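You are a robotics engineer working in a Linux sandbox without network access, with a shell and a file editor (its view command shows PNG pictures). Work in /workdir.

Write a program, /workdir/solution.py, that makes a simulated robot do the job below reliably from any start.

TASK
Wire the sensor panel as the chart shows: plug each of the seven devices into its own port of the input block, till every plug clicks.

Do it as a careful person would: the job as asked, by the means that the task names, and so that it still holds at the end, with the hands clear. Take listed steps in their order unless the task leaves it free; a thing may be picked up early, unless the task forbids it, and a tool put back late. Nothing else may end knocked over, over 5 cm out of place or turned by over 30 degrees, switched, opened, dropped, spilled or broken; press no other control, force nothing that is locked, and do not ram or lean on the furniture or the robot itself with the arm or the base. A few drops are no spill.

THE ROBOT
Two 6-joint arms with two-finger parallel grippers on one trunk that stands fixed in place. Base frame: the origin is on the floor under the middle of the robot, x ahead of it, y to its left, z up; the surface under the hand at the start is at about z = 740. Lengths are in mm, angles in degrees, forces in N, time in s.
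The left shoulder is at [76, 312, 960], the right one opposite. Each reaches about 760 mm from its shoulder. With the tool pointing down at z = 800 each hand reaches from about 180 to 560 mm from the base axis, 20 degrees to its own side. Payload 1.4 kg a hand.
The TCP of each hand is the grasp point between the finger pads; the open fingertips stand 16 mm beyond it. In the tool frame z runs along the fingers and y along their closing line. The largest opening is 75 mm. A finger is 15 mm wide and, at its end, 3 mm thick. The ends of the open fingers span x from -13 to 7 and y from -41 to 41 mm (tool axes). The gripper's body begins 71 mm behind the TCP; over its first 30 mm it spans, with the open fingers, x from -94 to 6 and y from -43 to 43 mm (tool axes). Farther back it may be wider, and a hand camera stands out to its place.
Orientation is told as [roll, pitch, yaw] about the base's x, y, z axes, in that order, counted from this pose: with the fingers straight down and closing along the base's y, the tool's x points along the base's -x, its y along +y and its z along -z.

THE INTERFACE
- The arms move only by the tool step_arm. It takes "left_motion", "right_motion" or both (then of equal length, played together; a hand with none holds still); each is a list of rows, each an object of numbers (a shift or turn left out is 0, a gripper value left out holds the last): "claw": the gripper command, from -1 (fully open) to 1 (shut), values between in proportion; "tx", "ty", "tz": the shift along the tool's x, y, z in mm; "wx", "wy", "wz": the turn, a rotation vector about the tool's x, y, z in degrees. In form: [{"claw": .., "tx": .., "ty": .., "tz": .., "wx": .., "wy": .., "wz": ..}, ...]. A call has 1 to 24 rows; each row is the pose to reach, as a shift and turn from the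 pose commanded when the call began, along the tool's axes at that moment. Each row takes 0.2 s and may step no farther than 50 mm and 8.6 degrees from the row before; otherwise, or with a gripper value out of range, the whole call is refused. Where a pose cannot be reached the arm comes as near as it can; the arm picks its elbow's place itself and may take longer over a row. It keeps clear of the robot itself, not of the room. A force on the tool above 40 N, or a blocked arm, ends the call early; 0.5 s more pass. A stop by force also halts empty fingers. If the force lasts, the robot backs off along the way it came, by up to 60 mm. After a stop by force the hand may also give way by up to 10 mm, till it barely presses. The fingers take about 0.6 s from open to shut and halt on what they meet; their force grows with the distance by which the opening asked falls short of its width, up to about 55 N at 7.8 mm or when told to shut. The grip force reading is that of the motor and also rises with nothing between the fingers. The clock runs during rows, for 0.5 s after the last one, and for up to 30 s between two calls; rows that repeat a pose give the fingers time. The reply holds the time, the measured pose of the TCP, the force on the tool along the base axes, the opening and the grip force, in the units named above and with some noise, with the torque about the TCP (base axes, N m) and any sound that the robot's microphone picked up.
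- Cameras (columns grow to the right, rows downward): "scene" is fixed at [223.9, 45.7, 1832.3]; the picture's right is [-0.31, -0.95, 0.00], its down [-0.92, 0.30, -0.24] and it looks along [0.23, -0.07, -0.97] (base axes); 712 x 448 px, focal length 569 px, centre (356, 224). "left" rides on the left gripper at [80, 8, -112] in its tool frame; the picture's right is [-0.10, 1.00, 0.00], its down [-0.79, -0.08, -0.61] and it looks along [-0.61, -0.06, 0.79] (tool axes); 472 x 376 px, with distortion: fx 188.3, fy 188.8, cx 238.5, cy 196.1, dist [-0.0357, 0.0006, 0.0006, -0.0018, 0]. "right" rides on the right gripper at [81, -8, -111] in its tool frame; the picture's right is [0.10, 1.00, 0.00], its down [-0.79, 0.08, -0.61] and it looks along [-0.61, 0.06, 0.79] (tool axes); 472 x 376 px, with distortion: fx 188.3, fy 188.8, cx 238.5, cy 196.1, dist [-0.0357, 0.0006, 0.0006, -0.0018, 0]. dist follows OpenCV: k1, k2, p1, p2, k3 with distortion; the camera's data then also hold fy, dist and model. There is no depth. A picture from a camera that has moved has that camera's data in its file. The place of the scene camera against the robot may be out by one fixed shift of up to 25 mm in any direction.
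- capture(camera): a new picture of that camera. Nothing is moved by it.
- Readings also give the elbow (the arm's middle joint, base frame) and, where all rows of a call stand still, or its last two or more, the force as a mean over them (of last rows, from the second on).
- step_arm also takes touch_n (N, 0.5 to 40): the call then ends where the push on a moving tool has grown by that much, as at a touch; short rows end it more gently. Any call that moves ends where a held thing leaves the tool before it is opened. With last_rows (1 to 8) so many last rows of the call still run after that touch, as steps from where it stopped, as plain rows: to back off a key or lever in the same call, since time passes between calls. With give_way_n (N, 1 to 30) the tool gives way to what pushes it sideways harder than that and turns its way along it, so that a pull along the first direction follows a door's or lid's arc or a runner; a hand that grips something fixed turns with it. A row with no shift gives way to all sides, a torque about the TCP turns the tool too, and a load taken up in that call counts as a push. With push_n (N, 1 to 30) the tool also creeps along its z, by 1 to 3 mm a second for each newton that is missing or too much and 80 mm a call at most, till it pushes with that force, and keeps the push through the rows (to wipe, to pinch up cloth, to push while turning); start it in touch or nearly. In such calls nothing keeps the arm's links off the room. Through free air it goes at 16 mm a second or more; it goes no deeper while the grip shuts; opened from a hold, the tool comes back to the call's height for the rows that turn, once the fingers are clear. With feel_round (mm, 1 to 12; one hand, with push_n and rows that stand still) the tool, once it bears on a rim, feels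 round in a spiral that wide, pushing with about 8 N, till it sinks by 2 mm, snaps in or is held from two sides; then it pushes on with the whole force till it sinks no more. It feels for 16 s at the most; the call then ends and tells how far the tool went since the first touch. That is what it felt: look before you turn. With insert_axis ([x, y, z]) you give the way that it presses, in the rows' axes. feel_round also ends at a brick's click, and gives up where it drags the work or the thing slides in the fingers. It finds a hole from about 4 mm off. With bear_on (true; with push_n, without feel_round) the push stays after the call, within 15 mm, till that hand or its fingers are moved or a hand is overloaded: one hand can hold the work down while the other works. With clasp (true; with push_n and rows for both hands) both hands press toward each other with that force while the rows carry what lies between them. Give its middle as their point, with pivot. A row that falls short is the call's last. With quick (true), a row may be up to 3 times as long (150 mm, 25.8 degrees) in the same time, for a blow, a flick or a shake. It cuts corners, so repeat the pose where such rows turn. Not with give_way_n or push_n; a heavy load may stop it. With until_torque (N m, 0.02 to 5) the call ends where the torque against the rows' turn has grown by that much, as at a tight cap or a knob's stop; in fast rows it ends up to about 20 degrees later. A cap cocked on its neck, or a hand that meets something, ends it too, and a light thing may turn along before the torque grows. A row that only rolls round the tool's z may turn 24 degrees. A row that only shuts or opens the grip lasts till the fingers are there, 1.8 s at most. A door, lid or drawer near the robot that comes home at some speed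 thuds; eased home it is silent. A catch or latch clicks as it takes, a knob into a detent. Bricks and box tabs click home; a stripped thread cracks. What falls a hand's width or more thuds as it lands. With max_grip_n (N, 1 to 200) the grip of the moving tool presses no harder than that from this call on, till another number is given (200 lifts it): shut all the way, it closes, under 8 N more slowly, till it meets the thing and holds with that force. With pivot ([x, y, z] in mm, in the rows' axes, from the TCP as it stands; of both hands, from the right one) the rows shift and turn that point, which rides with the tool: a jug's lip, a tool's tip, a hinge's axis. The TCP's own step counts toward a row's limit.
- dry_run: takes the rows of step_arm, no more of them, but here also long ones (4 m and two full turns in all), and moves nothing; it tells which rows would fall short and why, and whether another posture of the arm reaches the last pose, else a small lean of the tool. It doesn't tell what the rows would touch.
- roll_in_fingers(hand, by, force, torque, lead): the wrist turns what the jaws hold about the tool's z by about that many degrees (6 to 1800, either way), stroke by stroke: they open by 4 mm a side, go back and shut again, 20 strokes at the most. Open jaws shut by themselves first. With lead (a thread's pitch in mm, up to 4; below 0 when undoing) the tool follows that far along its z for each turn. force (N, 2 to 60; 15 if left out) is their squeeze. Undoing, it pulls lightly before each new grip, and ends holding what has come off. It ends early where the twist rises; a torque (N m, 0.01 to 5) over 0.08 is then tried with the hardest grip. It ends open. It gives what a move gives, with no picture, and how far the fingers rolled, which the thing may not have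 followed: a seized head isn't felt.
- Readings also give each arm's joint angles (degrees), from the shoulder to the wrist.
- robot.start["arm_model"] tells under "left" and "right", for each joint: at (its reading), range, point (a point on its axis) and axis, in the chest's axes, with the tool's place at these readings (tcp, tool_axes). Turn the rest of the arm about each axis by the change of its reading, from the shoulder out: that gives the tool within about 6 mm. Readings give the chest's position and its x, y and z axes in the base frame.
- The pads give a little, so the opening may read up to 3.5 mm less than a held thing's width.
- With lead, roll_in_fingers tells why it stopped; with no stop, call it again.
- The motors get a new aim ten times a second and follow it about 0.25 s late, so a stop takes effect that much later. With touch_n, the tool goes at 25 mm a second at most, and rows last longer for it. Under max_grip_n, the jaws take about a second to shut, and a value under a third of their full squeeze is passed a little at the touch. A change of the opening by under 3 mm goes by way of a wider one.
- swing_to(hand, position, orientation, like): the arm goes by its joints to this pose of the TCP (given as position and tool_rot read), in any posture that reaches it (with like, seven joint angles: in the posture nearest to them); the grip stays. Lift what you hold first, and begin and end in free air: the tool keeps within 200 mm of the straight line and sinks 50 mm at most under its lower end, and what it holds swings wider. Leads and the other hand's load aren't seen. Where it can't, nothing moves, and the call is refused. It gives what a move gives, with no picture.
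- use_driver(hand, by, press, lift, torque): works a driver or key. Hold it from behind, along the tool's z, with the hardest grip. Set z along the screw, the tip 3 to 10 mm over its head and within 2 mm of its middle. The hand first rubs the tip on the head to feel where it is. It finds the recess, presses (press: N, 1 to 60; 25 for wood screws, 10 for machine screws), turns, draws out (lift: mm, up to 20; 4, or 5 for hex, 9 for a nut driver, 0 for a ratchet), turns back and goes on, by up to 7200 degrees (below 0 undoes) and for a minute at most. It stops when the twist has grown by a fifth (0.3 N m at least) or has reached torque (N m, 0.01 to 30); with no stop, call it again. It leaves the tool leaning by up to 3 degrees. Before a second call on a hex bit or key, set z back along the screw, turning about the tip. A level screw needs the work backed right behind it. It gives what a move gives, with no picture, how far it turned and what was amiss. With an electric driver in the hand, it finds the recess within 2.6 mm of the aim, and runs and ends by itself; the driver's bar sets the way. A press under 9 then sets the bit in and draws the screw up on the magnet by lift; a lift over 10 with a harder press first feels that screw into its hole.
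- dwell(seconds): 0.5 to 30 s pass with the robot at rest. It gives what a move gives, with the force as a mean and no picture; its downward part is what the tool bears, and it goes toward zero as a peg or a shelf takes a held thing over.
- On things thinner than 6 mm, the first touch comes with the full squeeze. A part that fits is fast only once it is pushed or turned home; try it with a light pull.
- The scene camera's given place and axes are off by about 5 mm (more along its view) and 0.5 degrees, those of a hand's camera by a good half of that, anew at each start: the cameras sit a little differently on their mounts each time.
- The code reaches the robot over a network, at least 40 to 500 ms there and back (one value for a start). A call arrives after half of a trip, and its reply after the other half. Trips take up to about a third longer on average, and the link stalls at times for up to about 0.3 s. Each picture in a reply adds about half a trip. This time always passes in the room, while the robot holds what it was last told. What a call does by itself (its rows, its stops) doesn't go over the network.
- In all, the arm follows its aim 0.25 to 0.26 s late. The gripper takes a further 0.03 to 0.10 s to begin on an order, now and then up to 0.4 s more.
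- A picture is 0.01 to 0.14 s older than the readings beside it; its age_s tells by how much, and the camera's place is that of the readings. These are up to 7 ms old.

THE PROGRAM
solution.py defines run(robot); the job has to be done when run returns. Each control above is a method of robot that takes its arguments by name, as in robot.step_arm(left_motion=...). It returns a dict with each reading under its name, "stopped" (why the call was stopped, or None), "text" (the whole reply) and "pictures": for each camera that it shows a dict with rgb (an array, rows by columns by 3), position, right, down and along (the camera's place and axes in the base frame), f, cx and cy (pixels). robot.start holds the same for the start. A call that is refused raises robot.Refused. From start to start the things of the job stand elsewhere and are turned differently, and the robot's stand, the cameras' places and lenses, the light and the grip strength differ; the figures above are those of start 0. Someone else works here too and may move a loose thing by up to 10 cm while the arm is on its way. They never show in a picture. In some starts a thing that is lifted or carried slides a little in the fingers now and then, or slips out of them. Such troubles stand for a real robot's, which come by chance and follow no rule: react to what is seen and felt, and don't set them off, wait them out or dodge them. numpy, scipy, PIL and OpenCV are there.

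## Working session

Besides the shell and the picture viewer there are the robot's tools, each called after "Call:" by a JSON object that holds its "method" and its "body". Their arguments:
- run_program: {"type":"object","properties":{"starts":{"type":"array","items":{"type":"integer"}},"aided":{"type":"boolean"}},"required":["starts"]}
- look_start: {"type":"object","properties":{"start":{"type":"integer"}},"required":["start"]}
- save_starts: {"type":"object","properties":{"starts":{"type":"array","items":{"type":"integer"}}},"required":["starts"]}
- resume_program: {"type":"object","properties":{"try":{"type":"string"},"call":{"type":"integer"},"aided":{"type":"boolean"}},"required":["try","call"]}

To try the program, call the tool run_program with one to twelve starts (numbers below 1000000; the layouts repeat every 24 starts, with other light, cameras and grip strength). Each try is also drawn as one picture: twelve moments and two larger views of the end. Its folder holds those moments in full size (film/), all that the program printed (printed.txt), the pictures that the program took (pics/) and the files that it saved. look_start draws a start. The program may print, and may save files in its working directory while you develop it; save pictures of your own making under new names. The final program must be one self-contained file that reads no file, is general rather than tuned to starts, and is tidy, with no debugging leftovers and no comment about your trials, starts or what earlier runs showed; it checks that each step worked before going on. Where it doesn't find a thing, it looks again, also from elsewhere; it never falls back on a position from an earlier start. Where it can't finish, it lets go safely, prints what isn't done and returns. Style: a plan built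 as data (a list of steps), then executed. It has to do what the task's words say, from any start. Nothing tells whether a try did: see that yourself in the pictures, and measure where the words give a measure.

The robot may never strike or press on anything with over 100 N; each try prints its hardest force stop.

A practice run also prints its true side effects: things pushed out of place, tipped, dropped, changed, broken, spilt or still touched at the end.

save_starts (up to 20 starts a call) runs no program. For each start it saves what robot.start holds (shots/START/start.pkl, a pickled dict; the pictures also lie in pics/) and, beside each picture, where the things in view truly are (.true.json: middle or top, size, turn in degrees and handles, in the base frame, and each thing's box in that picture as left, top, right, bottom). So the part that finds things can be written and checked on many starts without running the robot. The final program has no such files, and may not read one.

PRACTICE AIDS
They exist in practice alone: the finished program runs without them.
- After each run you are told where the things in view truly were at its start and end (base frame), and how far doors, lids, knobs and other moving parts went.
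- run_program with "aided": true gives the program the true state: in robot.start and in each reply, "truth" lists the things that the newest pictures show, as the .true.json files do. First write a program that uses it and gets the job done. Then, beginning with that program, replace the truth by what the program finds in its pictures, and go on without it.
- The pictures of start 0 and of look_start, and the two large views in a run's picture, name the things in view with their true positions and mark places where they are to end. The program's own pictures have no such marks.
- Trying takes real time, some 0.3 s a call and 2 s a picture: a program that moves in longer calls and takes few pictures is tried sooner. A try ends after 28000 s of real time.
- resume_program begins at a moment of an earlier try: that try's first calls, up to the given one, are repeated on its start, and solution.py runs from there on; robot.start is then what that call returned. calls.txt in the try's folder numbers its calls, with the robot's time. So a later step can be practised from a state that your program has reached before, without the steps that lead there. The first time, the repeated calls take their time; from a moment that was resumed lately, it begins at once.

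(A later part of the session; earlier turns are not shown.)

```bash
cd /workdir; cat src/e_plugs.py src/f_chain.py src/g_arm.py
```

```text
# ---------------------------------------------------------------- plugs and cables

PLUG_LENGTH, BODY_FROM, BODY_TO, BODY_RADIUS, REST_HEIGHT = 54.0, 22.0, 40.0, 7.6, 8.0
CABLE_RADIUS, CABLE_LENGTH, CABLE_STEP = 2.3, 295.0, 7.0


def plug_radius(back):
    """Radius of a plug so far behind its tip: nose, nut, coloured body, taper, cable."""
    return np.interp(back, [0, 10.9, 11, BODY_FROM - 0.1, BODY_FROM, BODY_TO, PLUG_LENGTH], [5, 5, 9, 9, BODY_RADIUS, BODY_RADIUS, CABLE_RADIUS + 0.5])


def plug_probes():
    """Places on and beside a plug (back from the tip, sideways), and whether they should have its colour."""
    probes = []
    for back in np.arange(25, 53, 3.0):
        radius = plug_radius(back)
        probes += [(back, side * (radius - 1.5), 1) for side in (-1, 1)] + [(back, side * (radius + 1.5), -1) for side in (-1, 1)]
    for side in (-4.5, -1.5, 1.5, 4.5):
        probes += [(BODY_FROM + step, side, 1) for step in (1.5, 3.5)] + [(BODY_FROM - step, side, -1) for step in (1.5, 3.5)]
    probes += [(back, 0, 1) for back in (30, 38, 46, 55)] + [(back, side * 12, -1) for back in (28, 42) for side in (-1, 1)]
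    return np.array(probes).T


PROBE_BACK, PROBE_SIDE, PROBE_SIGN = plug_probes()
PROBE_RISE = np.sqrt(np.maximum(plug_radius(np.maximum(PROBE_BACK, BODY_FROM)) ** 2 - PROBE_SIDE ** 2, 0)) * (PROBE_BACK < BODY_FROM + 4)


@dataclass(eq=False)
class Plug:
    colour: str
    tip: np.ndarray
    axis: np.ndarray        # the way the nose points
    score: float = 0.0
    cable: np.ndarray = None        # points along its cable

    def at(self, back):
        return self.tip - np.multiply.outer(back, self.axis)


def tint(view, colour, widened=False):
    """Per pixel: 0.5 where it has this colour, -0.5 where it has not; and whether the pixel can tell."""
    if (colour, widened) not in view.tints:
        r, g, b = np.moveaxis(view.rgb, 2, 0)
        if colour == 'yellow':
            level = ramp(view.channel['yellow'], 0.05, 0.5)
        elif colour == 'green':
            level = ramp((g - np.maximum(r, 0.8 * b)) / (r + g + b + 40), 0.02, 0.18)
        else:
            bright = (view.rgb.max(2) + 1.5 * np.maximum(b - r, 0)) / view.table_level
            around = cv2.morphologyEx(cv2.blur(bright, (3, 3)), cv2.MORPH_CLOSE, np.ones((27, 27)))       # allows for shadows
            level = 1 - ramp(bright / np.clip(around, 0.55, 1.5), 0.33, 0.65)
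        alike = [device_box(name) for name in DEVICES if colour in (DEVICES[name][2], 'black')]
        alike += [PANEL.boxes[1]] * (colour == 'black')
        known = ~view.blind & ~(view.cover([grid(*zip(low, high + [0, 0, 4])) for low, high in alike], 2) & (level > 0.2))
        known[[0, -1]] = known[:, [0, -1]] = False
        level = cv2.dilate(level * known, np.ones((3, 3))) if widened else level
        view.tints[colour, widened] = np.dstack([(level - 0.5) * known, known]).astype(np.float32)
    return view.tints[colour, widened]


def probe_plugs(view, colour, tips, axes):
    """How well each probe of each supposed plug agrees with the picture, and whether it is in sight."""
    toward = view.T[:3, 3] - (tips - 30 * axes)
    side = unit(np.cross(axes, toward))
    points = (tips[:, None] - PROBE_BACK[:, None] * axes[:, None] + PROBE_SIDE[:, None] * side[:, None]
              + PROBE_RISE[:, None] * np.cross(side, axes)[:, None])
    seen = sample(tint(view, colour), view.project(points))
    clear = ~PANEL.hides(view.T[:3, 3], tips - 30 * axes)[:, None]
    return 2 * seen[..., 0] * PROBE_SIGN * clear, seen[..., 1] * clear


def plug_evidence(views, colour, tips, axes):
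    """Agreement (up to 1) of the probes on each plug and of those beside it; what few pictures show counts for less."""
    groups = np.stack([PROBE_SIGN > 0, PROBE_SIGN < 0], 1).astype(np.float32)
    agreement, count = 0.0, 0.3 * groups.sum(0)
    for view in views:
        agrees, known = probe_plugs(view, colour, tips, axes)
        agreement, count = agreement + agrees @ groups, count + known @ groups
    return agreement / count


def plug_score(views, plug):
    evidence = plug_evidence(views, plug.colour, plug.tip[None], plug.axis[None])
    return float(min(evidence.mean(), evidence.min() + 0.25))


def climb(score, start, spread, rounds=9, count=160):
    """Cross-entropy search for the highest score near `start`."""
    random = np.random.default_rng(0)
    mean, covariance = np.array(start, float), np.diag(np.square(spread))
    for _ in range(rounds):
        trials = random.multivariate_normal(mean, covariance, count)
        best = trials[np.argsort(score(trials))[-count // 8:]]
        covariance = 0.25 * covariance + 0.75 * (best - mean).T @ (best - mean) / len(best)
        mean = best.mean(0)
    return mean


def fit_plug(views, plug, shift=3.0, turn=8.0):
    """The plug's pose refined against the pictures. It can't lie in the table, and mostly lies on it."""
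    def unpack(trials):
        axes = heading(trials[:, 3], trials[:, 4])
        return trials[:, :3] + 30 * axes, axes

    def score(trials):
        tips, axes = unpack(trials)
        lowest = np.min([tips[:, 2] - back * axes[:, 2] - radius for back, radius in ((2, 4), (12, 8), (36, 7.6))], 0)
        return plug_evidence(views, plug.colour, tips, axes).mean(1) - 0.006 * np.minimum(np.abs(lowest), 4 - np.minimum(lowest, 0))

    start = [*plug.at(30), bearing_of(plug.axis), rise_of(plug.axis)]
    tips, axes = unpack(climb(score, start, [shift] * 3 + [turn] * 2)[None])
    fitted = Plug(plug.colour, tips[0], axes[0])
    fitted.score = plug_score(views, fitted)
    if abs(fitted.axis[2] - 0.07) < 0.1 and fitted.at(30)[2] < REST_HEIGHT + 2:
        fitted.axis = unit(fitted.axis * [1, 1, 0])
        fitted.tip = np.array([*fitted.tip[:2], REST_HEIGHT])
    return fitted


def slide_plug(view, plug, directions, spread, turn=0.0):
    """The plug shifted along these directions only, and turned about the vertical, to where one picture shows it."""
    spread = np.r_[spread, max(turn, 1e-3)]

    def unpack(trials):
        axes = heading(bearing_of(plug.axis) + trials[:, -1], rise_of(plug.axis))
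        return plug.at(30) + trials[:, :-1] @ directions + 30 * axes, axes

    def score(trials):
        return plug_evidence([view], plug.colour, *unpack(trials)).mean(1) - ((trials / spread) ** 2).sum(1) / 150

    best = climb(score, np.zeros(len(spread)), spread, rounds=6, count=120)[None]
    tips, axes = unpack(best)
    return Plug(plug.colour, tips[0], axes[0], score(best)[0])


def is_credible(views, plug):
    """A loose plug is seen from two places, rests on something, and a cable leaves it."""
    spine = plug.at(np.arange(2, PLUG_LENGTH, 5))
    room = np.minimum(PANEL.distance(spine), spine[:, 2]) - plug_radius(np.arange(2, PLUG_LENGTH, 5))
    return (plug.score > 0.3 and -4 < room.min() < 14 and sum(plug_score([view], plug) > 0.25 for view in views) >= 2
            and cable_evidence(views, plug.colour, plug.at(np.array([56.0, 60, 64]))).mean() > 0.1)


def find_plugs(views, colour, area, seated):
    """The plugs of one colour over these points (x, y) of the table, other than the seated ones."""
    seeds = np.vstack([np.c_[area, np.full(len(area), z)] for z in np.arange(REST_HEIGHT, 50, 5.5)])
    cross = np.array([[0, 0, 0], [4.5, 0, 0], [-4.5, 0, 0], [0, 4.5, 0], [0, -4.5, 0]])
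    for offsets, needed in ((cross[:1], 0.1), (cross, 0.15)):
        seen = sum(sample(tint(view, colour), view.project(seeds[:, None] + offsets)).mean(1) for view in views)
        level = seen[:, 0] / (seen[:, 1] + 0.5)
        seeds, level = seeds[level > needed], level[level > needed]
    seeds = seeds[np.argsort(-level)]
    seeds = seeds[PANEL.distance(seeds) > 5]
    axes = heading(*grid(np.arange(0, 360, 15), [0, -22]).T)
    guesses = []
    while len(seeds) and len(guesses) < 150:
        scores = plug_evidence(views, colour, seeds[0] + 32 * axes, axes).mean(1)
        guesses.append(Plug(colour, seeds[0] + 32 * axes[scores.argmax()], axes[scores.argmax()], scores.max()))
        seeds = seeds[np.linalg.norm(seeds - seeds[0], axis=1) > 6]
    plugs = []

    def is_new(plug):
        return all(np.linalg.norm(other.at(np.arange(20, 54, 4)) - plug.at(32), axis=1).min() > least
                   for others, least in ((plugs, 11), (seated, 15)) for other in others)

    for guess in sorted(guesses, key=lambda plug: -plug.score)[:40]:
        if guess.score > 0.2 and is_new(guess):
            plug = fit_plug(views, guess)
            if is_new(plug) and is_credible(views, plug):
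                plugs.append(plug)
    return plugs


def cable_evidence(views, colour, points):
    """Above zero where the pictures agree that a cable of this colour may be."""
    total, count = 0.0, 0.0
    for view in views:
        level, known = sample(tint(view, colour, widened=True), view.project(points)).T
        known = known * ~PANEL.hides(view.T[:3, 3], points)
        total, count = total + known * np.clip(4 * level + 0.6, -1.4, 1.0), count + known
    return total / np.maximum(count, 3)


def trace_cable(views, plug, others):
    """Follows a plug's cable through the pictures. Gives (evidence, path) for each of the other plugs it may end at."""
    step, width = CABLE_STEP, 120
    bends = np.vstack([[0, 0], 0.2 * heading(np.arange(0, 360, 60))[:, :2], 0.45 * heading(np.arange(0, 360, 30))[:, :2]])
    paths, ways, scores = plug.at(PLUG_LENGTH) + grid(*[[-1.5, 0, 1.5]] * 3)[:, None], np.tile(-plug.axis, (27, 1)), np.zeros(27)
    endings = {}
    for count in range(1, int((CABLE_LENGTH + 30) / step)):
        across = unit(np.cross(ways, [0.01, 0.02, 1]))
        turned = unit(ways[:, None] + bends[:, :1] * across[:, None] + bends[:, 1:] * np.cross(ways, across)[:, None]).reshape(-1, 3)
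        parent = np.repeat(np.arange(len(ways)), len(bends))
        points = paths[parent, -1] + step * turned
        points[:, 2] = np.maximum(points[:, 2], CABLE_RADIUS)
        turned = unit(points - paths[parent, -1])
        total = scores[parent] + cable_evidence(views, plug.colour, points) - 2.5 * ((turned - ways[parent]) ** 2).sum(1)
        order = np.argsort(-total)
        cells = np.round(points[order] / 3.5) @ [1e6, 1e3, 1]
        keep = order[np.sort(np.unique(cells, return_index=True)[1])[:width]]
        paths, ways, scores = np.concatenate([paths[parent[keep]], points[keep, None]], 1), turned[keep], total[keep]
        if count * step > CABLE_LENGTH - 35:
            for number, other in enumerate(others):
                arrived = (np.linalg.norm(paths[:, -1] - other.at(PLUG_LENGTH), axis=1) < 7) & (ways @ other.axis > 0.6)
                if other is not plug and arrived.any() and scores[arrived][0] / count > endings.get(number, (-9,))[0]:
                    endings[number] = (scores[arrived][0] / count, paths[arrived][0])
    return endings, (scores[0] / count, paths[0])


# ---------------------------------------------------------------- the arms

class Chain:
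    """An arm's kinematics in the base frame."""

    JOINTS = [0, 1, 3, 4, 5, 6]

    def __init__(self, start, side):
        model, chest = start['arm_model'][side], np.array(start['chest position'])
        self.at = np.array(model['at'])[self.JOINTS]
        self.low, self.high = np.array(model['range'])[self.JOINTS].T
        self.point = np.array(model['point'])[self.JOINTS] + chest
        self.axis = unit(model['axis'])[self.JOINTS]
        self.tool = pose(squared_up(model['tool_axes']), model['tcp'] + chest)

    def forward(self, q):
        """The tool's pose, and a point and the direction of each joint's axis."""
        R, p = np.eye(3), np.zeros(3)
        points, axes = [], []
        for axis, point, angle in zip(self.axis, self.point, np.radians(q - self.at)):
            points.append(R @ point + p)
            axes.append(R @ axis)
            turn = cv2.Rodrigues(axis * angle)[0]
            p, R = p + R @ (point - turn @ point), R @ turn
        return pose(R, p) @ self.tool, np.array(points), np.array(axes)

    def solve(self, T, q, margin):
        """Joint angles for T, at least `margin` degrees within their ranges, and by how much they miss it."""
        low, high = self.low + margin, self.high - margin
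        low[2] += 5 * margin        # a stretched elbow positions poorly
        q = np.clip(q, low, high)
        for _ in range(25):
            (F, points, axes), before = self.forward(q), q
            error = np.r_[T[:3, 3] - F[:3, 3], 200 * cv2.Rodrigues(T[:3, :3] @ F[:3, :3].T)[0].ravel()]
            if np.linalg.norm(error) < 0.1:
                break
            J = np.vstack([np.cross(axes, F[:3, 3] - points).T, 200 * axes.T])
            step = np.degrees(np.linalg.solve(J.T @ J + 30 * np.eye(6), J.T @ error))
            q = np.clip(q + step / max(1, np.abs(step).max() / 25), low, high)
            if np.abs(q - before).max() < 0.002:
                break
        return q, np.linalg.norm(error)


class Arm:
    """One arm. Its readings are off by degrees, so each picture of the panel teaches a model of where it truly is.

    Poses that go in and out of this class are true ones, in the panel's frame.
    """

    LINK_MASS = np.array([1.5, 1.0, 0.45, 0.35, 0.8])
    YIELD = np.degrees(1 / np.array([80, 80, 80, 40, 10, 10]))      # degrees per N m
    MOST_LEAD = 110.0       # an aim that is farther from the hand counts as a blocked arm
    BEAM_FRONT, BEAM_Z = 174.0, 850.0       # the beam that carries the arms, in the base frame
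    IDLE_FRICTION = np.array([0.42, 0.33, 0.38, 0.68, 0.72, 0.78])      # degrees by which an unloaded joint trails its aim
    # Prior spread of the model: the panel's place; each joint's offset, flex under load and play; the camera's mount.
    SPREAD = np.r_[25, 25, 8, 0.008, 0.008, 0.08, np.radians([1, 1.5, 1.5, 3, 3, 3]), np.radians([0.01, 0.15, 0.3, 0.8, 0.8, 0.01]),
                   np.radians([0.15] * 6), [1.5] * 3, [0.005] * 3]

    def __init__(self, robot, side):
        self.robot, self.side, self.sign = robot, side, 1 if side == 'left' else -1
        self.chain = Chain(robot.start, side)
        self.base = pose(np.eye(3), [-AHEAD, 0, -TABLE_Z])      # the robot's base in the panel's frame
        self.model, self.sightings, self.drift = np.zeros(len(self.SPREAD)), [], np.zeros(6)
        self.sag, self.stickiness = np.zeros(6), np.ones(6)
        self.table_level = 120.0
        self.aim, self.aim_is_sure, self.clicked = None, False, False
        self.take(robot.start)
        self.rest = np.array([0.0, 20, 115, 60, 90, 0])
        self.told_mount = self.mount = inv(self.reading) @ View(robot.start['pictures'][side]).told

    def take(self, reply):
        turn = Rotation.from_euler('xyz', reply[self.side + '_tool_rot'], degrees=True).as_matrix()
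        self.reading = pose(turn @ DOWN_POSE, reply[self.side + '_position'])
        self.aim = self.reading if self.aim is None else self.aim
        self.gap = reply[self.side + '_finger_gap']
        self.joints = list(reply[self.side + '_joint angles'])
        self.q = self.chain.solve(self.reading, np.array(self.joints)[Chain.JOINTS], 0)[0]
        self.trail = self.chain.solve(self.aim, self.q, 0)[0] - self.q

    # ---- where the hand truly is

    def load(self, q):
        """Rough torque of the arm's weight on each joint."""
        F, P, A = self.chain.forward(q)
        lever = np.array([(P[1] + P[2]) / 2, (P[2] + P[3]) / 2, (P[3] + P[4]) / 2, P[4], 0.7 * P[5] + 0.3 * F[:3, 3]]) - P[:, None]
        reach = lever[..., 0] * A[:, None, 1] - lever[..., 1] * A[:, None, 0]
        return np.triu(reach, -1) @ self.LINK_MASS * 9.81e-3

    def camera(self, q, play, with_jacobian=False):
        m, load = self.model, self.load(q)
        F, P, A = self.chain.forward(q + np.degrees(m[6:12] + m[12:18] * load + m[18:24] * play))
        B = nudged(np.eye(4), m[:6]) @ self.base
        C = B @ F @ self.mount @ nudged(np.eye(4), m[24:])
        if not with_jacobian:
            return C
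        A, R, eye, zero = A @ B[:3, :3].T, C[:3, :3], np.eye(3), np.zeros((3, 3))
        joints = np.vstack([np.cross(A, C[:3, 3] - placed(B, P)).T, A.T])
        return C, np.hstack([np.block([[eye, np.cross(eye, C[:3, 3] - m[:3]).T], [zero, eye]]),
                             joints, joints * load, joints * play, np.block([[R, zero], [zero, R]])])

    def learn(self, T, information):
        covariance = 0.4 * np.linalg.inv(information + 1e-6 * np.eye(6)) + np.diag([0.5] * 3 + [0.003] * 3) ** 2
        self.sightings.append((self.q, self.play(), T, np.linalg.inv(covariance)))
        for _ in range(4 if len(self.sightings) < 4 else 1):
            H = np.diag(self.SPREAD ** -2.0)
            g = -H @ self.model
            for q, play, seen, weight in self.sightings[:8] + self.sightings[8:][-60:]:
                C, J = self.camera(q, play, True)
                error = difference(C, seen)
                weight = weight / (1 + (len(self.sightings) > 3) * (error @ weight @ error) / 25)
                H, g = H + J.T @ weight @ J, g + J.T @ weight @ error
            self.model = self.model + np.linalg.solve(H, g)

    def play(self):
        return np.clip(self.trail / 0.5, -1, 1)

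    def tool(self, q=None):
        camera = self.camera(self.q, self.play()) if q is None else self.camera(q, np.zeros(6))
        return nudged(camera, self.drift) @ inv(self.mount)

    def joints_for(self, T, q=None, margin=4.0):
        """Joint readings that put the tool at T, or None."""
        q = self.q if q is None else q
        for allowed in (30, 5, 1):
            q, miss = self.chain.solve(self.chain.forward(q)[0] @ inv(self.tool(q)) @ T, q, margin)
            if miss > allowed:
                return None
        return q if self.room(q) > min(0, self.room(self.q) - 1) else None

    def room(self, q):
        """How far elbow and wrist are from the table's side, where a wall may be, and the hand from the beam and the upper arm."""
        F, P, _ = self.chain.forward(q)
        wall = TABLE_HALF_WIDTH - (np.abs(placed(self.base, P[2:])[:, 1]) + [60, 47, 47, 47]).max()
        balls = hand_balls(0)[hand_balls(0)[:, 3] > 0]
        points, upper_arm = placed(F, balls[:, :3]), unit(P[2] - P[1])
        beam = np.hypot(np.maximum(points[:, 0] - self.BEAM_FRONT, 0), np.maximum(np.abs(points[:, 2] - self.BEAM_Z) - 17, 0))
        link = np.linalg.norm(points - P[1] - np.maximum((points - P[1]) @ upper_arm, 0)[:, None] * upper_arm, axis=1) - 47
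        return min(wall, (np.minimum(beam, link) - balls[:, 3]).min())

    # ---- looking

    def snapshot(self):
        reply = self.robot.capture(camera=self.side)
        view, self.clicked = View(reply['pictures'][self.side]), self.clicked or 'snap' in reply['text']
        view.blind = view.cover(hand_silhouette(self.gap), 2, self.mount)
        view.table_level = self.table_level = view.table_level or self.table_level
        q = self.chain.solve(view.told @ inv(self.told_mount), self.q, 0)[0]
        self.q, self.trail = q, self.trail + self.q - q
        return view

    def look(self, without=()):
        """A picture with the true pose of its camera; `without` names sockets that are plugged."""
        view = self.snapshot()
        expected = self.camera(self.q, self.play())
        if len(self.sightings) < 4:
            T, share, information = lock_on_panel(view, expected, without)
        else:
            spread = (3, 0.015) if len(self.sightings) < 8 else (1.2, 0.005)
            T, share, information = PANEL.track(view, expected, [5, 4, 3, 2, 2], spread, without)
            if 0 < share < 0.5:
                wider = PANEL.track(view, expected, [12, 10, 8, 6, 4, 3, 2, 2], (6, 0.03), without)
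                T, share, information = wider if wider[1] > share + 0.15 else (T, share, information)
        view.locked, self.drift = share > (0.6 if len(self.sightings) < 4 else 0.42), np.zeros(6)
        if view.locked:
            self.learn(T, information)
            self.drift = difference(self.camera(self.q, self.play()), T)
        view.T = nudged(self.camera(self.q, self.play()), self.drift)
        note(f'look {self.side} share {share:.2f} surprise', difference(expected, T) * [1, 1, 1, 57.3, 57.3, 57.3]); keep(self, view) #DEV
        return view

    def find_fingers(self, views):
        """Corrects the camera's mount from pictures of the open fingers. Tells whether they were seen."""
        outline, fits = finger_outline(self.gap), []
        for view in views:
            view.blind = np.zeros_like(view.blind)
            fits.append(outline.track(view, self.told_mount, [9, 8, 6, 5, 4, 3, 2, 2], (3, 0.004)))
        offsets = [difference(self.told_mount, T) for T, share, _ in fits if share > 0.6]
        note('fingers', [(round(f[1], 2), difference(self.told_mount, f[0])[:3]) for f in fits]) #DEV
        if offsets:
            self.mount = nudged(self.told_mount, np.median(offsets, 0))
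        return bool(offsets)

    # ---- moving

    def confirm_aim(self):
        """Rows count from the robot's commanded pose, which no reading tells. A swing to where the hand is sets it."""
        angles = Rotation.from_matrix(self.reading[:3, :3] @ DOWN_POSE).as_euler('xyz', degrees=True)
        try:
            reply = self.robot.swing_to(hand=self.side, position=self.reading[:3, 3].tolist(), orientation=angles.tolist(), like=self.joints)
        except self.robot.Refused as why:
            note('swing refused', why) #DEV
            return
        self.aim, self.aim_is_sure = self.reading, not reply['stopped']
        self.take(reply)

    def send(self, aims, gap=None, **options):
        """Plays the aims (poses as the robot reads them), split into rows of allowed length. Returns the last reply."""
        poses = [self.aim]
        for aim in aims:
            last, (mm, degrees) = poses[-1], apart(poses[-1], aim)
            parts = math.ceil(max(mm / 48, degrees / 8.3, 1e-6))
            poses += [between(last, aim, (i + 1) / parts) for i in range(parts)]
        for first in range(1, len(poses), 24):
            part = poses[first:first + 24]
            rows = [dict(zip(('tx', 'ty', 'tz', 'wx', 'wy', 'wz'), np.r_[D[:3, 3], np.degrees(rotvec(D[:3, :3]))].round(4).tolist()))
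                    for D in inv(self.aim) @ np.array(part)]
            if gap is not None:
                rows = [{**row, 'claw': float(np.clip(1 - 2 * gap / MAX_GAP, -1, 1))} for row in rows]
            reply = self.robot.step_arm(**{self.side + '_motion': rows}, **options)
            reply['cut'] = bool(reply['stopped']) or 'out of reach' in reply['text']
            self.aim, self.aim_is_sure = (None, False) if reply['cut'] else (part[-1], self.aim_is_sure)
            self.take(reply)
            self.clicked = self.clicked or 'snap' in reply['text']
            if reply['cut']:
                break
        return reply

    def friction(self, q):
        """Degrees by which each joint trails a moving aim."""
        return self.stickiness * (self.IDLE_FRICTION + 0.16 * self.YIELD * np.abs(self.load(q)))

    def aim_at(self, q):
        return self.chain.forward(np.clip(q + self.sag, self.chain.low + 1, self.chain.high - 1))[0]

    def follow(self, path, gap=None, speed=1.0, free=True, pressing=None, **options):
        """Goes through the joint waypoints, each joint's aim leading by its friction.

        `free`: it ends in free air. `pressing`: a point of the tool and the force that it is to keep up.
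        """
        if not self.aim_is_sure:
            self.confirm_aim()
        aims, before = [], self.q
        for q in path:
            step = q - before
            mm, degrees = apart(self.chain.forward(before)[0], self.chain.forward(q)[0])
            count = max(1, math.ceil(max(mm / 42, degrees / 7.5, np.abs(step).max() / 9) / speed))
            way = np.clip(step / 0.12, -1, 1)
            lead = way * self.friction(q) + (0 if pressing is None else self.bend(q, *pressing))
            aims += [self.aim_at(before + share * step + lead) for share in np.arange(1, count + 1) / count]
            before = q
        reply = self.send(aims + aims[-1:], gap, **options)
        miss = np.clip(before - self.q, -1, 1)
        note('  follow', int(free), 'miss', before - self.q, 'way', way.round(), 'sag', self.sag, 'stick', self.stickiness, 'q', self.q.round(), 'F', reply[self.side + '_ft_force']); _dump(('move', dict(call=_DEV['calls'], side=self.side, free=free, cut=reply['cut'], q=self.q, goal=before, way=way, step=step, trail=self.trail, load=self.load(self.q), F=reply[self.side + '_ft_force']))) #DEV
        if free and not reply['cut']:
            self.sag = np.clip(0.9 * self.sag + 0.45 * miss, -1.5, 1.5)
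            self.stickiness = np.clip(self.stickiness + 0.08 * miss * way, 0.6, 1.6)
        return reply

    def bend(self, q, point, force):
        """How far the joints' aims must lead for a `point` of the tool to press with this force: the joints are springs."""
        F, origins, axes = self.chain.forward(q)
        return self.YIELD * (np.cross(axes, placed(F, point) - origins) @ (self.base[:3, :3].T @ force)) / 1000

    def leaning(self, T, point, force):
        """The aim that holds the tool at T while its `point` presses with this force."""
        q = self.joints_for(T, margin=1.0)
        q = self.q if q is None else q
        bend = self.bend(q, point, force)
        lead = np.clip((q - self.q) / 0.5, -1, 1) * self.friction(q)
        aims = (self.aim_at(q + lead + share * bend) for share in np.arange(1, 0, -0.04))
        return next((aim for aim in aims if apart(aim, self.reading)[0] < self.MOST_LEAD), self.aim)

    def ease_to(self, aim, rows, **options):
        return self.send([between(self.aim, aim, share) for share in np.arange(1, rows + 1) / rows] + [aim] * 2, **options)

    def relax(self):
        return self.ease_to(self.aim_at(self.q), 3)

    def straight(self, A, B, q):
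        """Joint waypoints along the straight line from A to B, or None."""
        path = []
        for T in glide(A, B, 40, 15):
            q = self.joints_for(T, q, margin=2.5)
            if q is None:
                return None
            path.append(q)
        return path

    def line(self, T, **options):
        """Goes straight to T. Tells whether the move ran to its end."""
        path = self.straight(self.tool(), T, self.q)
        if path is None: note('line unreachable') #DEV
        return path is not None and not self.follow(path, **options)['cut']

    def settle(self, goal, point, allowed, tries):
        """Creeps up to the goal, until a point of the tool is off by less than `allowed` (ahead, sideways, up)."""
        across = unit(goal[:3, 1] * [1, 1, 0])
        for _ in range(tries):
            off = np.array([np.cross(across, UP), across, UP]) @ (placed(self.tool(), point) - placed(goal, point))
            note('settle', off) #DEV
            if (np.abs(off) < allowed).all():
                break
            self.line(goal, speed=0.3)

    def grip(self, gap, **options):
        return self.send([self.aim] * 3, gap, **options)
```

```bash
cd /workdir; cat src/h_bench.py src/i_planning.py
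```

```text
# ---------------------------------------------------------------- what stands in the way

SEATED_DEPTH, TETHER = 11.0, 240.0


def colour_of(socket):
    return {**DEVICES, **PORTS}[socket][2]


def standing(socket):
    return Plug(colour_of(socket), SOCKETS[socket] - SEATED_DEPTH * UP, -UP)


def arch(a, b):
    """The likely course of a cable from plug a to plug b."""
    s = np.linspace(0, 1, 40)[:, None]
    ends = a.at(PLUG_LENGTH), b.at(PLUG_LENGTH)
    curves = [(1 - s) ** 3 * ends[0] + 3 * (1 - s) ** 2 * s * (ends[0] - pull * a.axis) + 3 * (1 - s) * s ** 2 * (ends[1] - pull * b.axis)
              + s ** 3 * ends[1] for pull in range(20, 200, 15)]
    return min(curves, key=lambda curve: abs(np.linalg.norm(np.diff(curve, axis=0), axis=1).sum() - CABLE_LENGTH))


class Bench:
    """The table as last seen: the panel, the plugs and cables, and tall things such as the chart."""

    CELL = 4.0
    XS, YS = np.arange(-320, 400, CELL), np.arange(-600, 601, CELL)
    CELLS = grid(XS, YS, [0]).reshape(len(XS), len(YS), 3)
    ON_PANEL = (np.abs(CELLS[..., :2]) < np.add(PLATE, 12)).all(2)

    def __init__(self):
        self.plugged = []
        self.arches = {}
        self.loose = {1: [], -1: []}
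        self.forget_tries()
        self.seen_bare = np.zeros(self.ON_PANEL.shape, bool)
        self.note_table([])
        self.arrange()

    def forget_tries(self):
        self.failed_grips, self.tried_places = [], np.zeros((0, 3))

    def note_table(self, views):
        """Whatever is beyond the panel and has never shown the table's blue counts as a tall thing."""
        for view in views:
            uv = view.project(self.CELLS)
            self.seen_bare |= (sample(view.channel['yellow'], uv) < view.table_tone / 2) & view.shows(uv)
        bare = cv2.morphologyEx(self.seen_bare.astype(np.uint8), cv2.MORPH_OPEN, np.ones((2, 2)), borderValue=0)
        self.top = cv2.morphologyEx(bare | self.ON_PANEL, cv2.MORPH_CLOSE, np.ones((9, 9))) > 0
        tall = (~self.top & (self.CELLS[..., 0] > PLATE[0] + 45)).astype(np.uint8)
        self.from_tall = self.CELL * (cv2.distanceTransform(1 - tall, cv2.DIST_L2, 5) - cv2.distanceTransform(tall, cv2.DIST_L2, 5))
        self.from_edge = self.CELL * cv2.distanceTransform((self.top & ~self.ON_PANEL).astype(np.uint8), cv2.DIST_L2, 5)

    def lookup(self, plan, points):
        return sample(plan, (points[..., 1::-1] - [self.YS[0], self.XS[0]]) / self.CELL)

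    def arrange(self, but=None):
        """Gathers the obstacles, leaving out one plug and its cable."""
        def tree(parts):
            return cKDTree(np.vstack([[0, 0, -500], *parts]))
        backs, loose = np.arange(6, 50, 5.0), [plug for plug in self.loose[1] + self.loose[-1] if plug is not but]
        cables = np.vstack([[0, 0, -500], *[plug.cable for plug in loose], *self.arches.values()])
        if but is not None:
            cables = cables[cdist(cables, but.cable[:22]).min(1) > 7]
        self.fixed = tree([standing(socket).at(backs) for socket in self.plugged] + [centre - 7 * UP for centre in [*SOCKETS.values(), CAP]])
        self.movable, self.bendable = tree([plug.at(backs) for plug in loose]), tree([cables])

    def lift(self, plug):
        """Forgets a plug that the hand has taken, with the rest of its lead."""
        for side, plugs in self.loose.items():
            self.loose[side] = [other for other in plugs if other is not plug and np.linalg.norm(other.at(PLUG_LENGTH) - plug.cable[-1]) > 8]
        self.arrange()

    def room(self, poses, balls):
        """For each pose of these balls: their distance from fixed things, from loose plugs and from cables (up to 20 mm)."""
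        poses, nearest = np.array(poses), np.full((3, len(poses)), 20.0)
        for radius in np.unique(balls[:, 3]):
            some = balls[balls[:, 3] == radius, :3]
            points = (some @ poses[:, :3, :3].transpose(0, 2, 1) + poses[:, None, :3, 3]).reshape(-1, 3)
            fingertip = np.tile((some[:, 2] > 0) & (radius == 0), len(poses))      # these may graze
            fixed, movable, bendable = (tree.query(points, distance_upper_bound=radius + 29)[0] for tree in (self.fixed, self.movable, self.bendable))
            from_tall = self.lookup(self.from_tall, points)
            fixed = np.min([np.minimum(points[:, 2], PANEL.distance(points)) + 6 * fingertip, fixed - 8.5 + 3 * fingertip,
                            np.maximum(from_tall, (points[:, 2] - 70 + 2 * from_tall) / 2.2) - 6, TABLE_HALF_WIDTH - np.abs(points[:, 1])], 0)
            distances = np.array([fixed, movable - 8, bendable - CABLE_RADIUS]) - radius
            nearest = np.minimum(nearest, distances.reshape(3, len(poses), -1).min(2))
        return nearest.T

    def crowding(self, poses, balls, margins):
        """For each pose a cost that grows as the balls come nearer than the margins; about 10 at a touch."""
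        short = np.maximum(1 - self.room(poses, balls) / margins, 0)
        return (np.minimum(short, [99, 2, 1.5]) ** 2) @ [16.0, 5.0, 1.5]


# ---------------------------------------------------------------- choosing grips and ways

OPEN_GAP, NARROW_GAP, HOLD_GAP, RELEASE_GAP = 32.0, 24.0, 14.0, 28.0
GRIP_BACK = 34.0        # the pads go so far behind a plug's tip
SLOPES = [59, 63, 67, 72, 77, 83]       # of the fingers to the table; at less, the gripper's body meets it
PUSH_LEAN = 57.0        # a plug that leans more in the fingers is turned to this, lest the camera meet the panel
LIGHT_GRIP, TOUCH, PUSH = 1.0, 4.0, 20.0        # forces
ABOVE_PLUG, ABOVE_SOCKET = 45.0, 22.0
HANG_RADIUS, HANG_HEIGHT = 250.0, 345.0      # of a lead's free end about the socket of its other end


@dataclass
class Grip:
    plug: Plug              # for a grip on the cable: a plug in line with the cable at that place
    back: float             # how far behind the plug's tip the pads are
    tool: np.ndarray
    gap: float = OPEN_GAP
    cost: float = 0.0
    way: object = None #DEV


def moved(plug, T):
    return Plug(plug.colour, placed(T, plug.tip), T[:3, :3] @ plug.axis, plug.score)


def laden_balls(held):
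    backs = np.arange(5, PLUG_LENGTH, 8)
    return np.vstack([hand_balls(HOLD_GAP), np.c_[held.at(backs), plug_radius(backs) - 3]])


def fingertip_height(T, gap):
    balls = hand_balls(round(gap))
    return placed(T, balls[balls[:, 2] > 12, :3])[:, 2].min()


def grip_on(plug, back, lean, roll, skew, gap):
    """`lean` lies between fingers and plug, with the camera on the nose's side; `roll` is about the plug, `skew` across it."""
    closing = rot(plug.axis, roll) @ unit(np.cross(plug.axis, UP))
    over = np.cross(closing, plug.axis)
    c, s = math.cos(math.radians(lean)), math.sin(math.radians(lean))
    R = rot(over, skew) @ np.stack([s * plug.axis + c * over, closing, c * plug.axis - s * over], 1)
    lowest = fingertip_height(pose(R, plug.at(back) - R @ PAD), gap)
    return Grip(plug, back, pose(R, plug.at(back) - min(lowest, 2.5) * over - R @ PAD), gap, (min(lowest, 0) / 1.5) ** 2)


def lean_of(held):
    """The angle between the fingers and the held plug; below zero if the camera is on the cable's side."""
    return math.degrees(math.atan2(held.axis[0], held.axis[2]))


def back_of(held):
    """How far behind the held plug's tip the pads are."""
    return (held.tip - PAD) @ held.axis


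def swivelled(held, lean):
    """The held plug, turned between the pads."""
    axis = rot([0, 1, 0], lean) @ UP
    return Plug(held.colour, held.at(back_of(held)) + back_of(held) * axis, axis)


def fits_socket(held):
    """Whether the pads are on the plug's body, and the fingers at an angle that leaves them room at a socket."""
    return BODY_FROM + 4 < back_of(held) < BODY_TO + 3 and 35 < lean_of(held) < 82


def low_grips(plug):
    """Grips that leave the hand clear of the panel when the plug points down."""
    for slope, roll, skew, gap in grid(SLOPES, [0, -8, 8], [0, -10, 10], [OPEN_GAP, NARROW_GAP]):
        lean = slope + rise_of(plug.axis)
        if 45 < lean < 80:
            grip = grip_on(plug, GRIP_BACK, lean, roll, skew, gap)
            grip.cost += (max(lean - PUSH_LEAN, 0) / 7) ** 2 + (roll / 7) ** 2 + (skew / 7) ** 2 + 2 * (gap < OPEN_GAP) + (rise_of(plug.axis) / 20) ** 2
            grip.way = np.array([lean, roll, skew, gap]).round() #DEV
            yield grip


def top_grips(plug, back=GRIP_BACK, gaps=(OPEN_GAP, NARROW_GAP, 20.0), turned=0, cost=12.0):
    """Grips from above. They need little room, but serve only to lay the plug elsewhere."""
    for slope, roll, skew, gap in grid([70, 85, 100, 120], [0, -15, 15, -35, 35], [0, -20, 20], gaps):
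        grip = grip_on(plug, back, slope + rise_of(plug.axis) * (-1 if turned else 1), roll, turned + skew, gap)
        grip.cost += cost + ((slope - 80) / 22) ** 2 + (roll / 12) ** 2 + (skew / 14) ** 2 + (OPEN_GAP - gap) / 5
        grip.way = np.array([slope, roll, turned + skew, gap, back]).round() #DEV
        yield grip


def turned_grips(plug):
    """Grips from above for a plug that points away from the robot."""
    return top_grips(plug, turned=180, cost=15.0)


def cable_grips(plug):
    for i, turned in itertools.product(range(2, min(len(plug.cable) - 2, 20), 3), (0, 180)):
        back, axis = PLUG_LENGTH + CABLE_STEP * i, unit(plug.cable[i - 2] - plug.cable[i + 2])
        if abs(axis[2]) < 0.85:
            yield from top_grips(Plug(plug.colour, plug.cable[i] + back * axis, axis), back, [NARROW_GAP], turned, 24 + i / 2)


def best_grip(arm, bench, grips, limit):
    """The cheapest of these grips that the arm reaches and that costs less than the limit, or None."""
    grips, best = [grip for grip in grips if grip.cost < limit], None
    for gap in {grip.gap for grip in grips}:
        some = [grip for grip in grips if grip.gap == gap]
        costs = np.max([bench.crowding([shifted(grip.tool, height * UP) for grip in some], hand_balls(opening), [5, 6, 4])
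                        for height, opening in ((0, gap), (0, HOLD_GAP + 4), (20, gap))], 0)
        for grip, cost in zip(some, costs):
            grip.cost += cost + 6 * sum(math.exp(-np.hypot(*np.divide(apart(T, grip.tool), [12, 20])) ** 2) for T in bench.failed_grips)
    for grip in sorted(grips, key=lambda grip: grip.cost)[:70]:
        if grip.cost > limit:
            break
        q = arm.joints_for(grip.tool, arm.rest)
        if q is not None:
            grip.cost += (max(60 - q[2], 0) / 12) ** 2
            if grip.cost < limit and arm.joints_for(shifted(grip.tool, ABOVE_PLUG * UP), q) is not None:
                best, limit = grip, grip.cost
    return best


def spots_on_table(arm, socket):
    """Where a plug might be laid: middles, headings and costs. If `socket` holds the lead's other end, the cable
    arches from it to the table and curls on from there."""
    if socket is None:
        x, y, pointing = grid(np.arange(-130, 100, 32), np.arange(230, 431, 33), [200, 230, 260]).T
        return np.c_[x, arm.sign * y, 0 * x], arm.sign * pointing, ((pointing - 240) / 60) ** 2 + ((y - 280) / 120) ** 2
    bearing = np.arange(39, 160, 6)
    pointing = arm.sign * (bearing + 42)
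    return SOCKETS[socket] + 130 * heading(arm.sign * bearing) + 61 * heading(pointing), pointing, ((bearing - 87) / 35) ** 2


def free_places(arm, bench, held, spots, ways):
    """(cost, plug) for those spots where the table is free, cheapest first. `ways` (slope, skew) are grips that need room."""
    middles, pointing, costs = spots
    middles, axes = middles * [1, 1, 0] + REST_HEIGHT * UP, heading(pointing)
    costs = costs + (np.maximum(middles[:, 0], 0) / 30) ** 2      # far off, the wrist can't bend to a plug that points back
    costs = costs + 8 * np.exp(-(cdist(middles, bench.tried_places) / 35) ** 2).sum(1)
    spine = middles[:, None] + np.array([-20, 0, 25, 50])[:, None] * axes[:, None]
    for spare, weight in ((bench.lookup(bench.from_edge, spine) - 10, 12), (bench.movable.query(spine)[0] - 12, 12), (bench.bendable.query(spine)[0], 4)):
        costs = costs + weight * np.maximum(1 - spare.min(1) / 30, 0) ** 2
    plugs = [Plug(held.colour, middle + GRIP_BACK * axis, axis) for middle, axis in zip(middles, axes)]
    tools = [[grip_on(plug, GRIP_BACK, slope, 0, skew, OPEN_GAP).tool for plug in plugs] for slope, skew in ways]
    costs = costs + np.max([bench.crowding(poses, hand_balls(NARROW_GAP), [12, 16, 4]) for poses in tools], 0)
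    places = []
    for index in np.argsort(costs):
        q = arm.joints_for(tools[0][index], arm.rest, margin=6.0)
        if q is not None and all(arm.joints_for(shifted(poses[index], 30 * UP), q, margin=6.0) is not None for poses in tools):
            places.append((costs[index] + (max(65 - q[2], 0) / 12) ** 2, plugs[index]))
        if len(places) == 25 or len(places) > 10 and costs[index] > min(places, key=lambda place: place[0])[0] + 6:
            break
    return sorted(places, key=lambda place: place[0])


def lay_down_pose(arm, bench, held, socket):
    """The tool's pose that puts the held plug where it can be taken again, or None."""
    lean, back, now = lean_of(held), back_of(held), moved(held, arm.tool())
    slope, skew = float(np.clip(lean % 180, 75, 100)), 180 * (lean < 0)
    places = free_places(arm, bench, held, spots_on_table(arm, socket), [(slope, skew), (70, 0)])
    for cost, plug in sorted(places, key=lambda place: place[0] + np.linalg.norm(place[1].tip - now.tip) / 100):
        for height in (2, 10, 20, 35):
            T = shifted(grip_on(plug, back, slope, 0, skew, OPEN_GAP).tool, height * UP)
            if bench.room([T], hand_balls(OPEN_GAP))[0, 0] > 2 and arm.joints_for(T, arm.rest) is not None:
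                note('place', plug.at(33).round(), round(bearing_of(plug.axis)), round(cost, 1)) #DEV
                bench.tried_places = np.vstack([bench.tried_places, plug.at(GRIP_BACK)])
                return T
    return None


def hang_pose(arm, bench, held, socket):
    """The tool's pose that lets the lead's free end dangle beyond the place where it is to lie, or None."""
    for cost, plug in free_places(arm, bench, held, spots_on_table(arm, socket), [(70, 0)]):
        for radius, give in itertools.product((HANG_RADIUS, HANG_RADIUS - 45), (0, -20, -40, -60)):
            over = SOCKETS[socket] + radius * unit((plug.at(GRIP_BACK) - SOCKETS[socket]) * [1, 1, 0])
            R = upright(held, -10 * arm.sign, over, give)[:3, :3]
            tail = over * [1, 1, 0] + [-25 + 0.3 * give, 0, HANG_HEIGHT]
            T = pose(R, tail - R @ held.at(PLUG_LENGTH))
            q = arm.joints_for(T, arm.rest, margin=12.0)
            sunk = None if q is None else arm.joints_for(shifted(T, -75 * UP), q, margin=8.0)
            if sunk is not None and min(arm.room(q), arm.room(sunk)) > 18:
                note('hang for', plug.at(33).round(), round(cost, 1), 'radius', radius, 'give', give, q.round()) #DEV
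                return T
    return None


def upright(held, yaw, tip, give=0.0):
    """The tool's pose that points the held plug down at `tip`; `give` lowers the camera's side by so many degrees."""
    R = tool_axes(yaw, 60)
    R = rot(R[:, 1], -give) @ Rotation.align_vectors([-UP], [R @ held.axis])[0].as_matrix() @ R
    return pose(R, tip - R @ held.tip)


def backed_off(T, yaw):
    return shifted(T, 15 * UP - 35 * heading(yaw))


def approaches(arm, bench, held, socket):
    """The ways (yaw, give) in which the hand can set the held plug into the socket and push it home, cheapest first."""
    mouth, seat, choices = SOCKETS[socket], standing(socket).tip, []
    turned = held if lean_of(held) < PUSH_LEAN + 5 else swivelled(held, PUSH_LEAN)
    gives = np.array([0.0] if turned is held else [0.0, -3, -6, -9, -12])
    for yaw in np.arange(-110, 111, 5.0):
        costs = bench.crowding([upright(held, yaw, mouth - 5 * UP, give) for give in gives], hand_balls(HOLD_GAP), [11, 9, 14]) + (gives / 5) ** 2
        give = gives[costs.argmin()]
        hover, pushed = upright(held, yaw, mouth + ABOVE_SOCKET * UP, give), upright(turned, yaw, seat, give=3)
        q = arm.joints_for(pushed, arm.rest, margin=5.0)
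        if q is not None and all(arm.joints_for(T, q) is not None for T in (hover, shifted(hover, -28 * UP))):
            leaving = [upright(turned, yaw, seat), backed_off(upright(turned, yaw, seat), yaw)]
            cost = costs.min() + bench.crowding([hover, pushed], hand_balls(HOLD_GAP), [9, 9, 14]).sum()
            cost += bench.crowding(leaving, hand_balls(RELEASE_GAP), [6, 6, 8]).max()
            cost += (max(18 - arm.room(q + arm.bend(q, turned.tip, -PUSH * UP)), 0) / 5) ** 2
            choices.append((cost + ((yaw + 20 * arm.sign) / 60) ** 2, yaw, give))
    note('yaws', [(int(y), int(g), round(c, 1)) for c, y, g in sorted(choices)[:6]]) #DEV
    return [choice[1:] for choice in sorted(choices)]


def route(arm, bench, goal, balls, strain=None):
    """Joint waypoints to the goal: straight, or by way of a place over each end. `strain` prices the pull on a cable."""
    def leg(A, B):
        poses = glide(A, B, 22, 10)
        cost = bench.crowding(poses, balls, [14, 12, 16]) + (0 if strain is None else np.array([strain(T) for T in poses]))
        return apart(A, B)[0] / 60 + cost.sum()

    def ways_out(T):
        back = unit(np.cross(UP, T[:3, 1]))
        places = [shifted(T, height * UP + aside) for height in (0, 40, 85, 130, 175) if T[2, 3] + height < 290 or not height
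                  for aside in (np.zeros(3), 60 * back, [-70, 0, 0], [-140, 0, 0])]
        return [(leg(T, place), place) for place in places if arm.joints_for(place, arm.rest) is not None] or [(0, T)]

    def walk(stops):
        path = [arm.q]
        for A, B in zip(stops, stops[1:]):
            part = arm.straight(A, B, path[-1])
            if part is None:
                return None
            path += part
        return path[1:]

    start = arm.tool()
    best_cost, best = leg(start, goal), walk([start, goal])
    if best and best_cost < apart(start, goal)[0] / 60 + 1.5:
        return best
    best_cost = best_cost if best else math.inf
    pairs = [(a + b, apart(A, B)[0] / 60, A, B) for (a, A), (b, B) in itertools.product(ways_out(start), ways_out(goal))]
    for ends, length, A, B in sorted(pairs, key=lambda pair: pair[0] + pair[1])[:150]:
        if ends + length > best_cost:
            break
        cost = ends + leg(A, B)
        path = walk([start, A, B, goal]) if cost < best_cost - 0.3 else None
        if path:
            best_cost, best = cost, path
    note('route cost', round(best_cost, 1), 'length', round(apart(start, goal)[0] / 60, 1)) #DEV
    return best
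```

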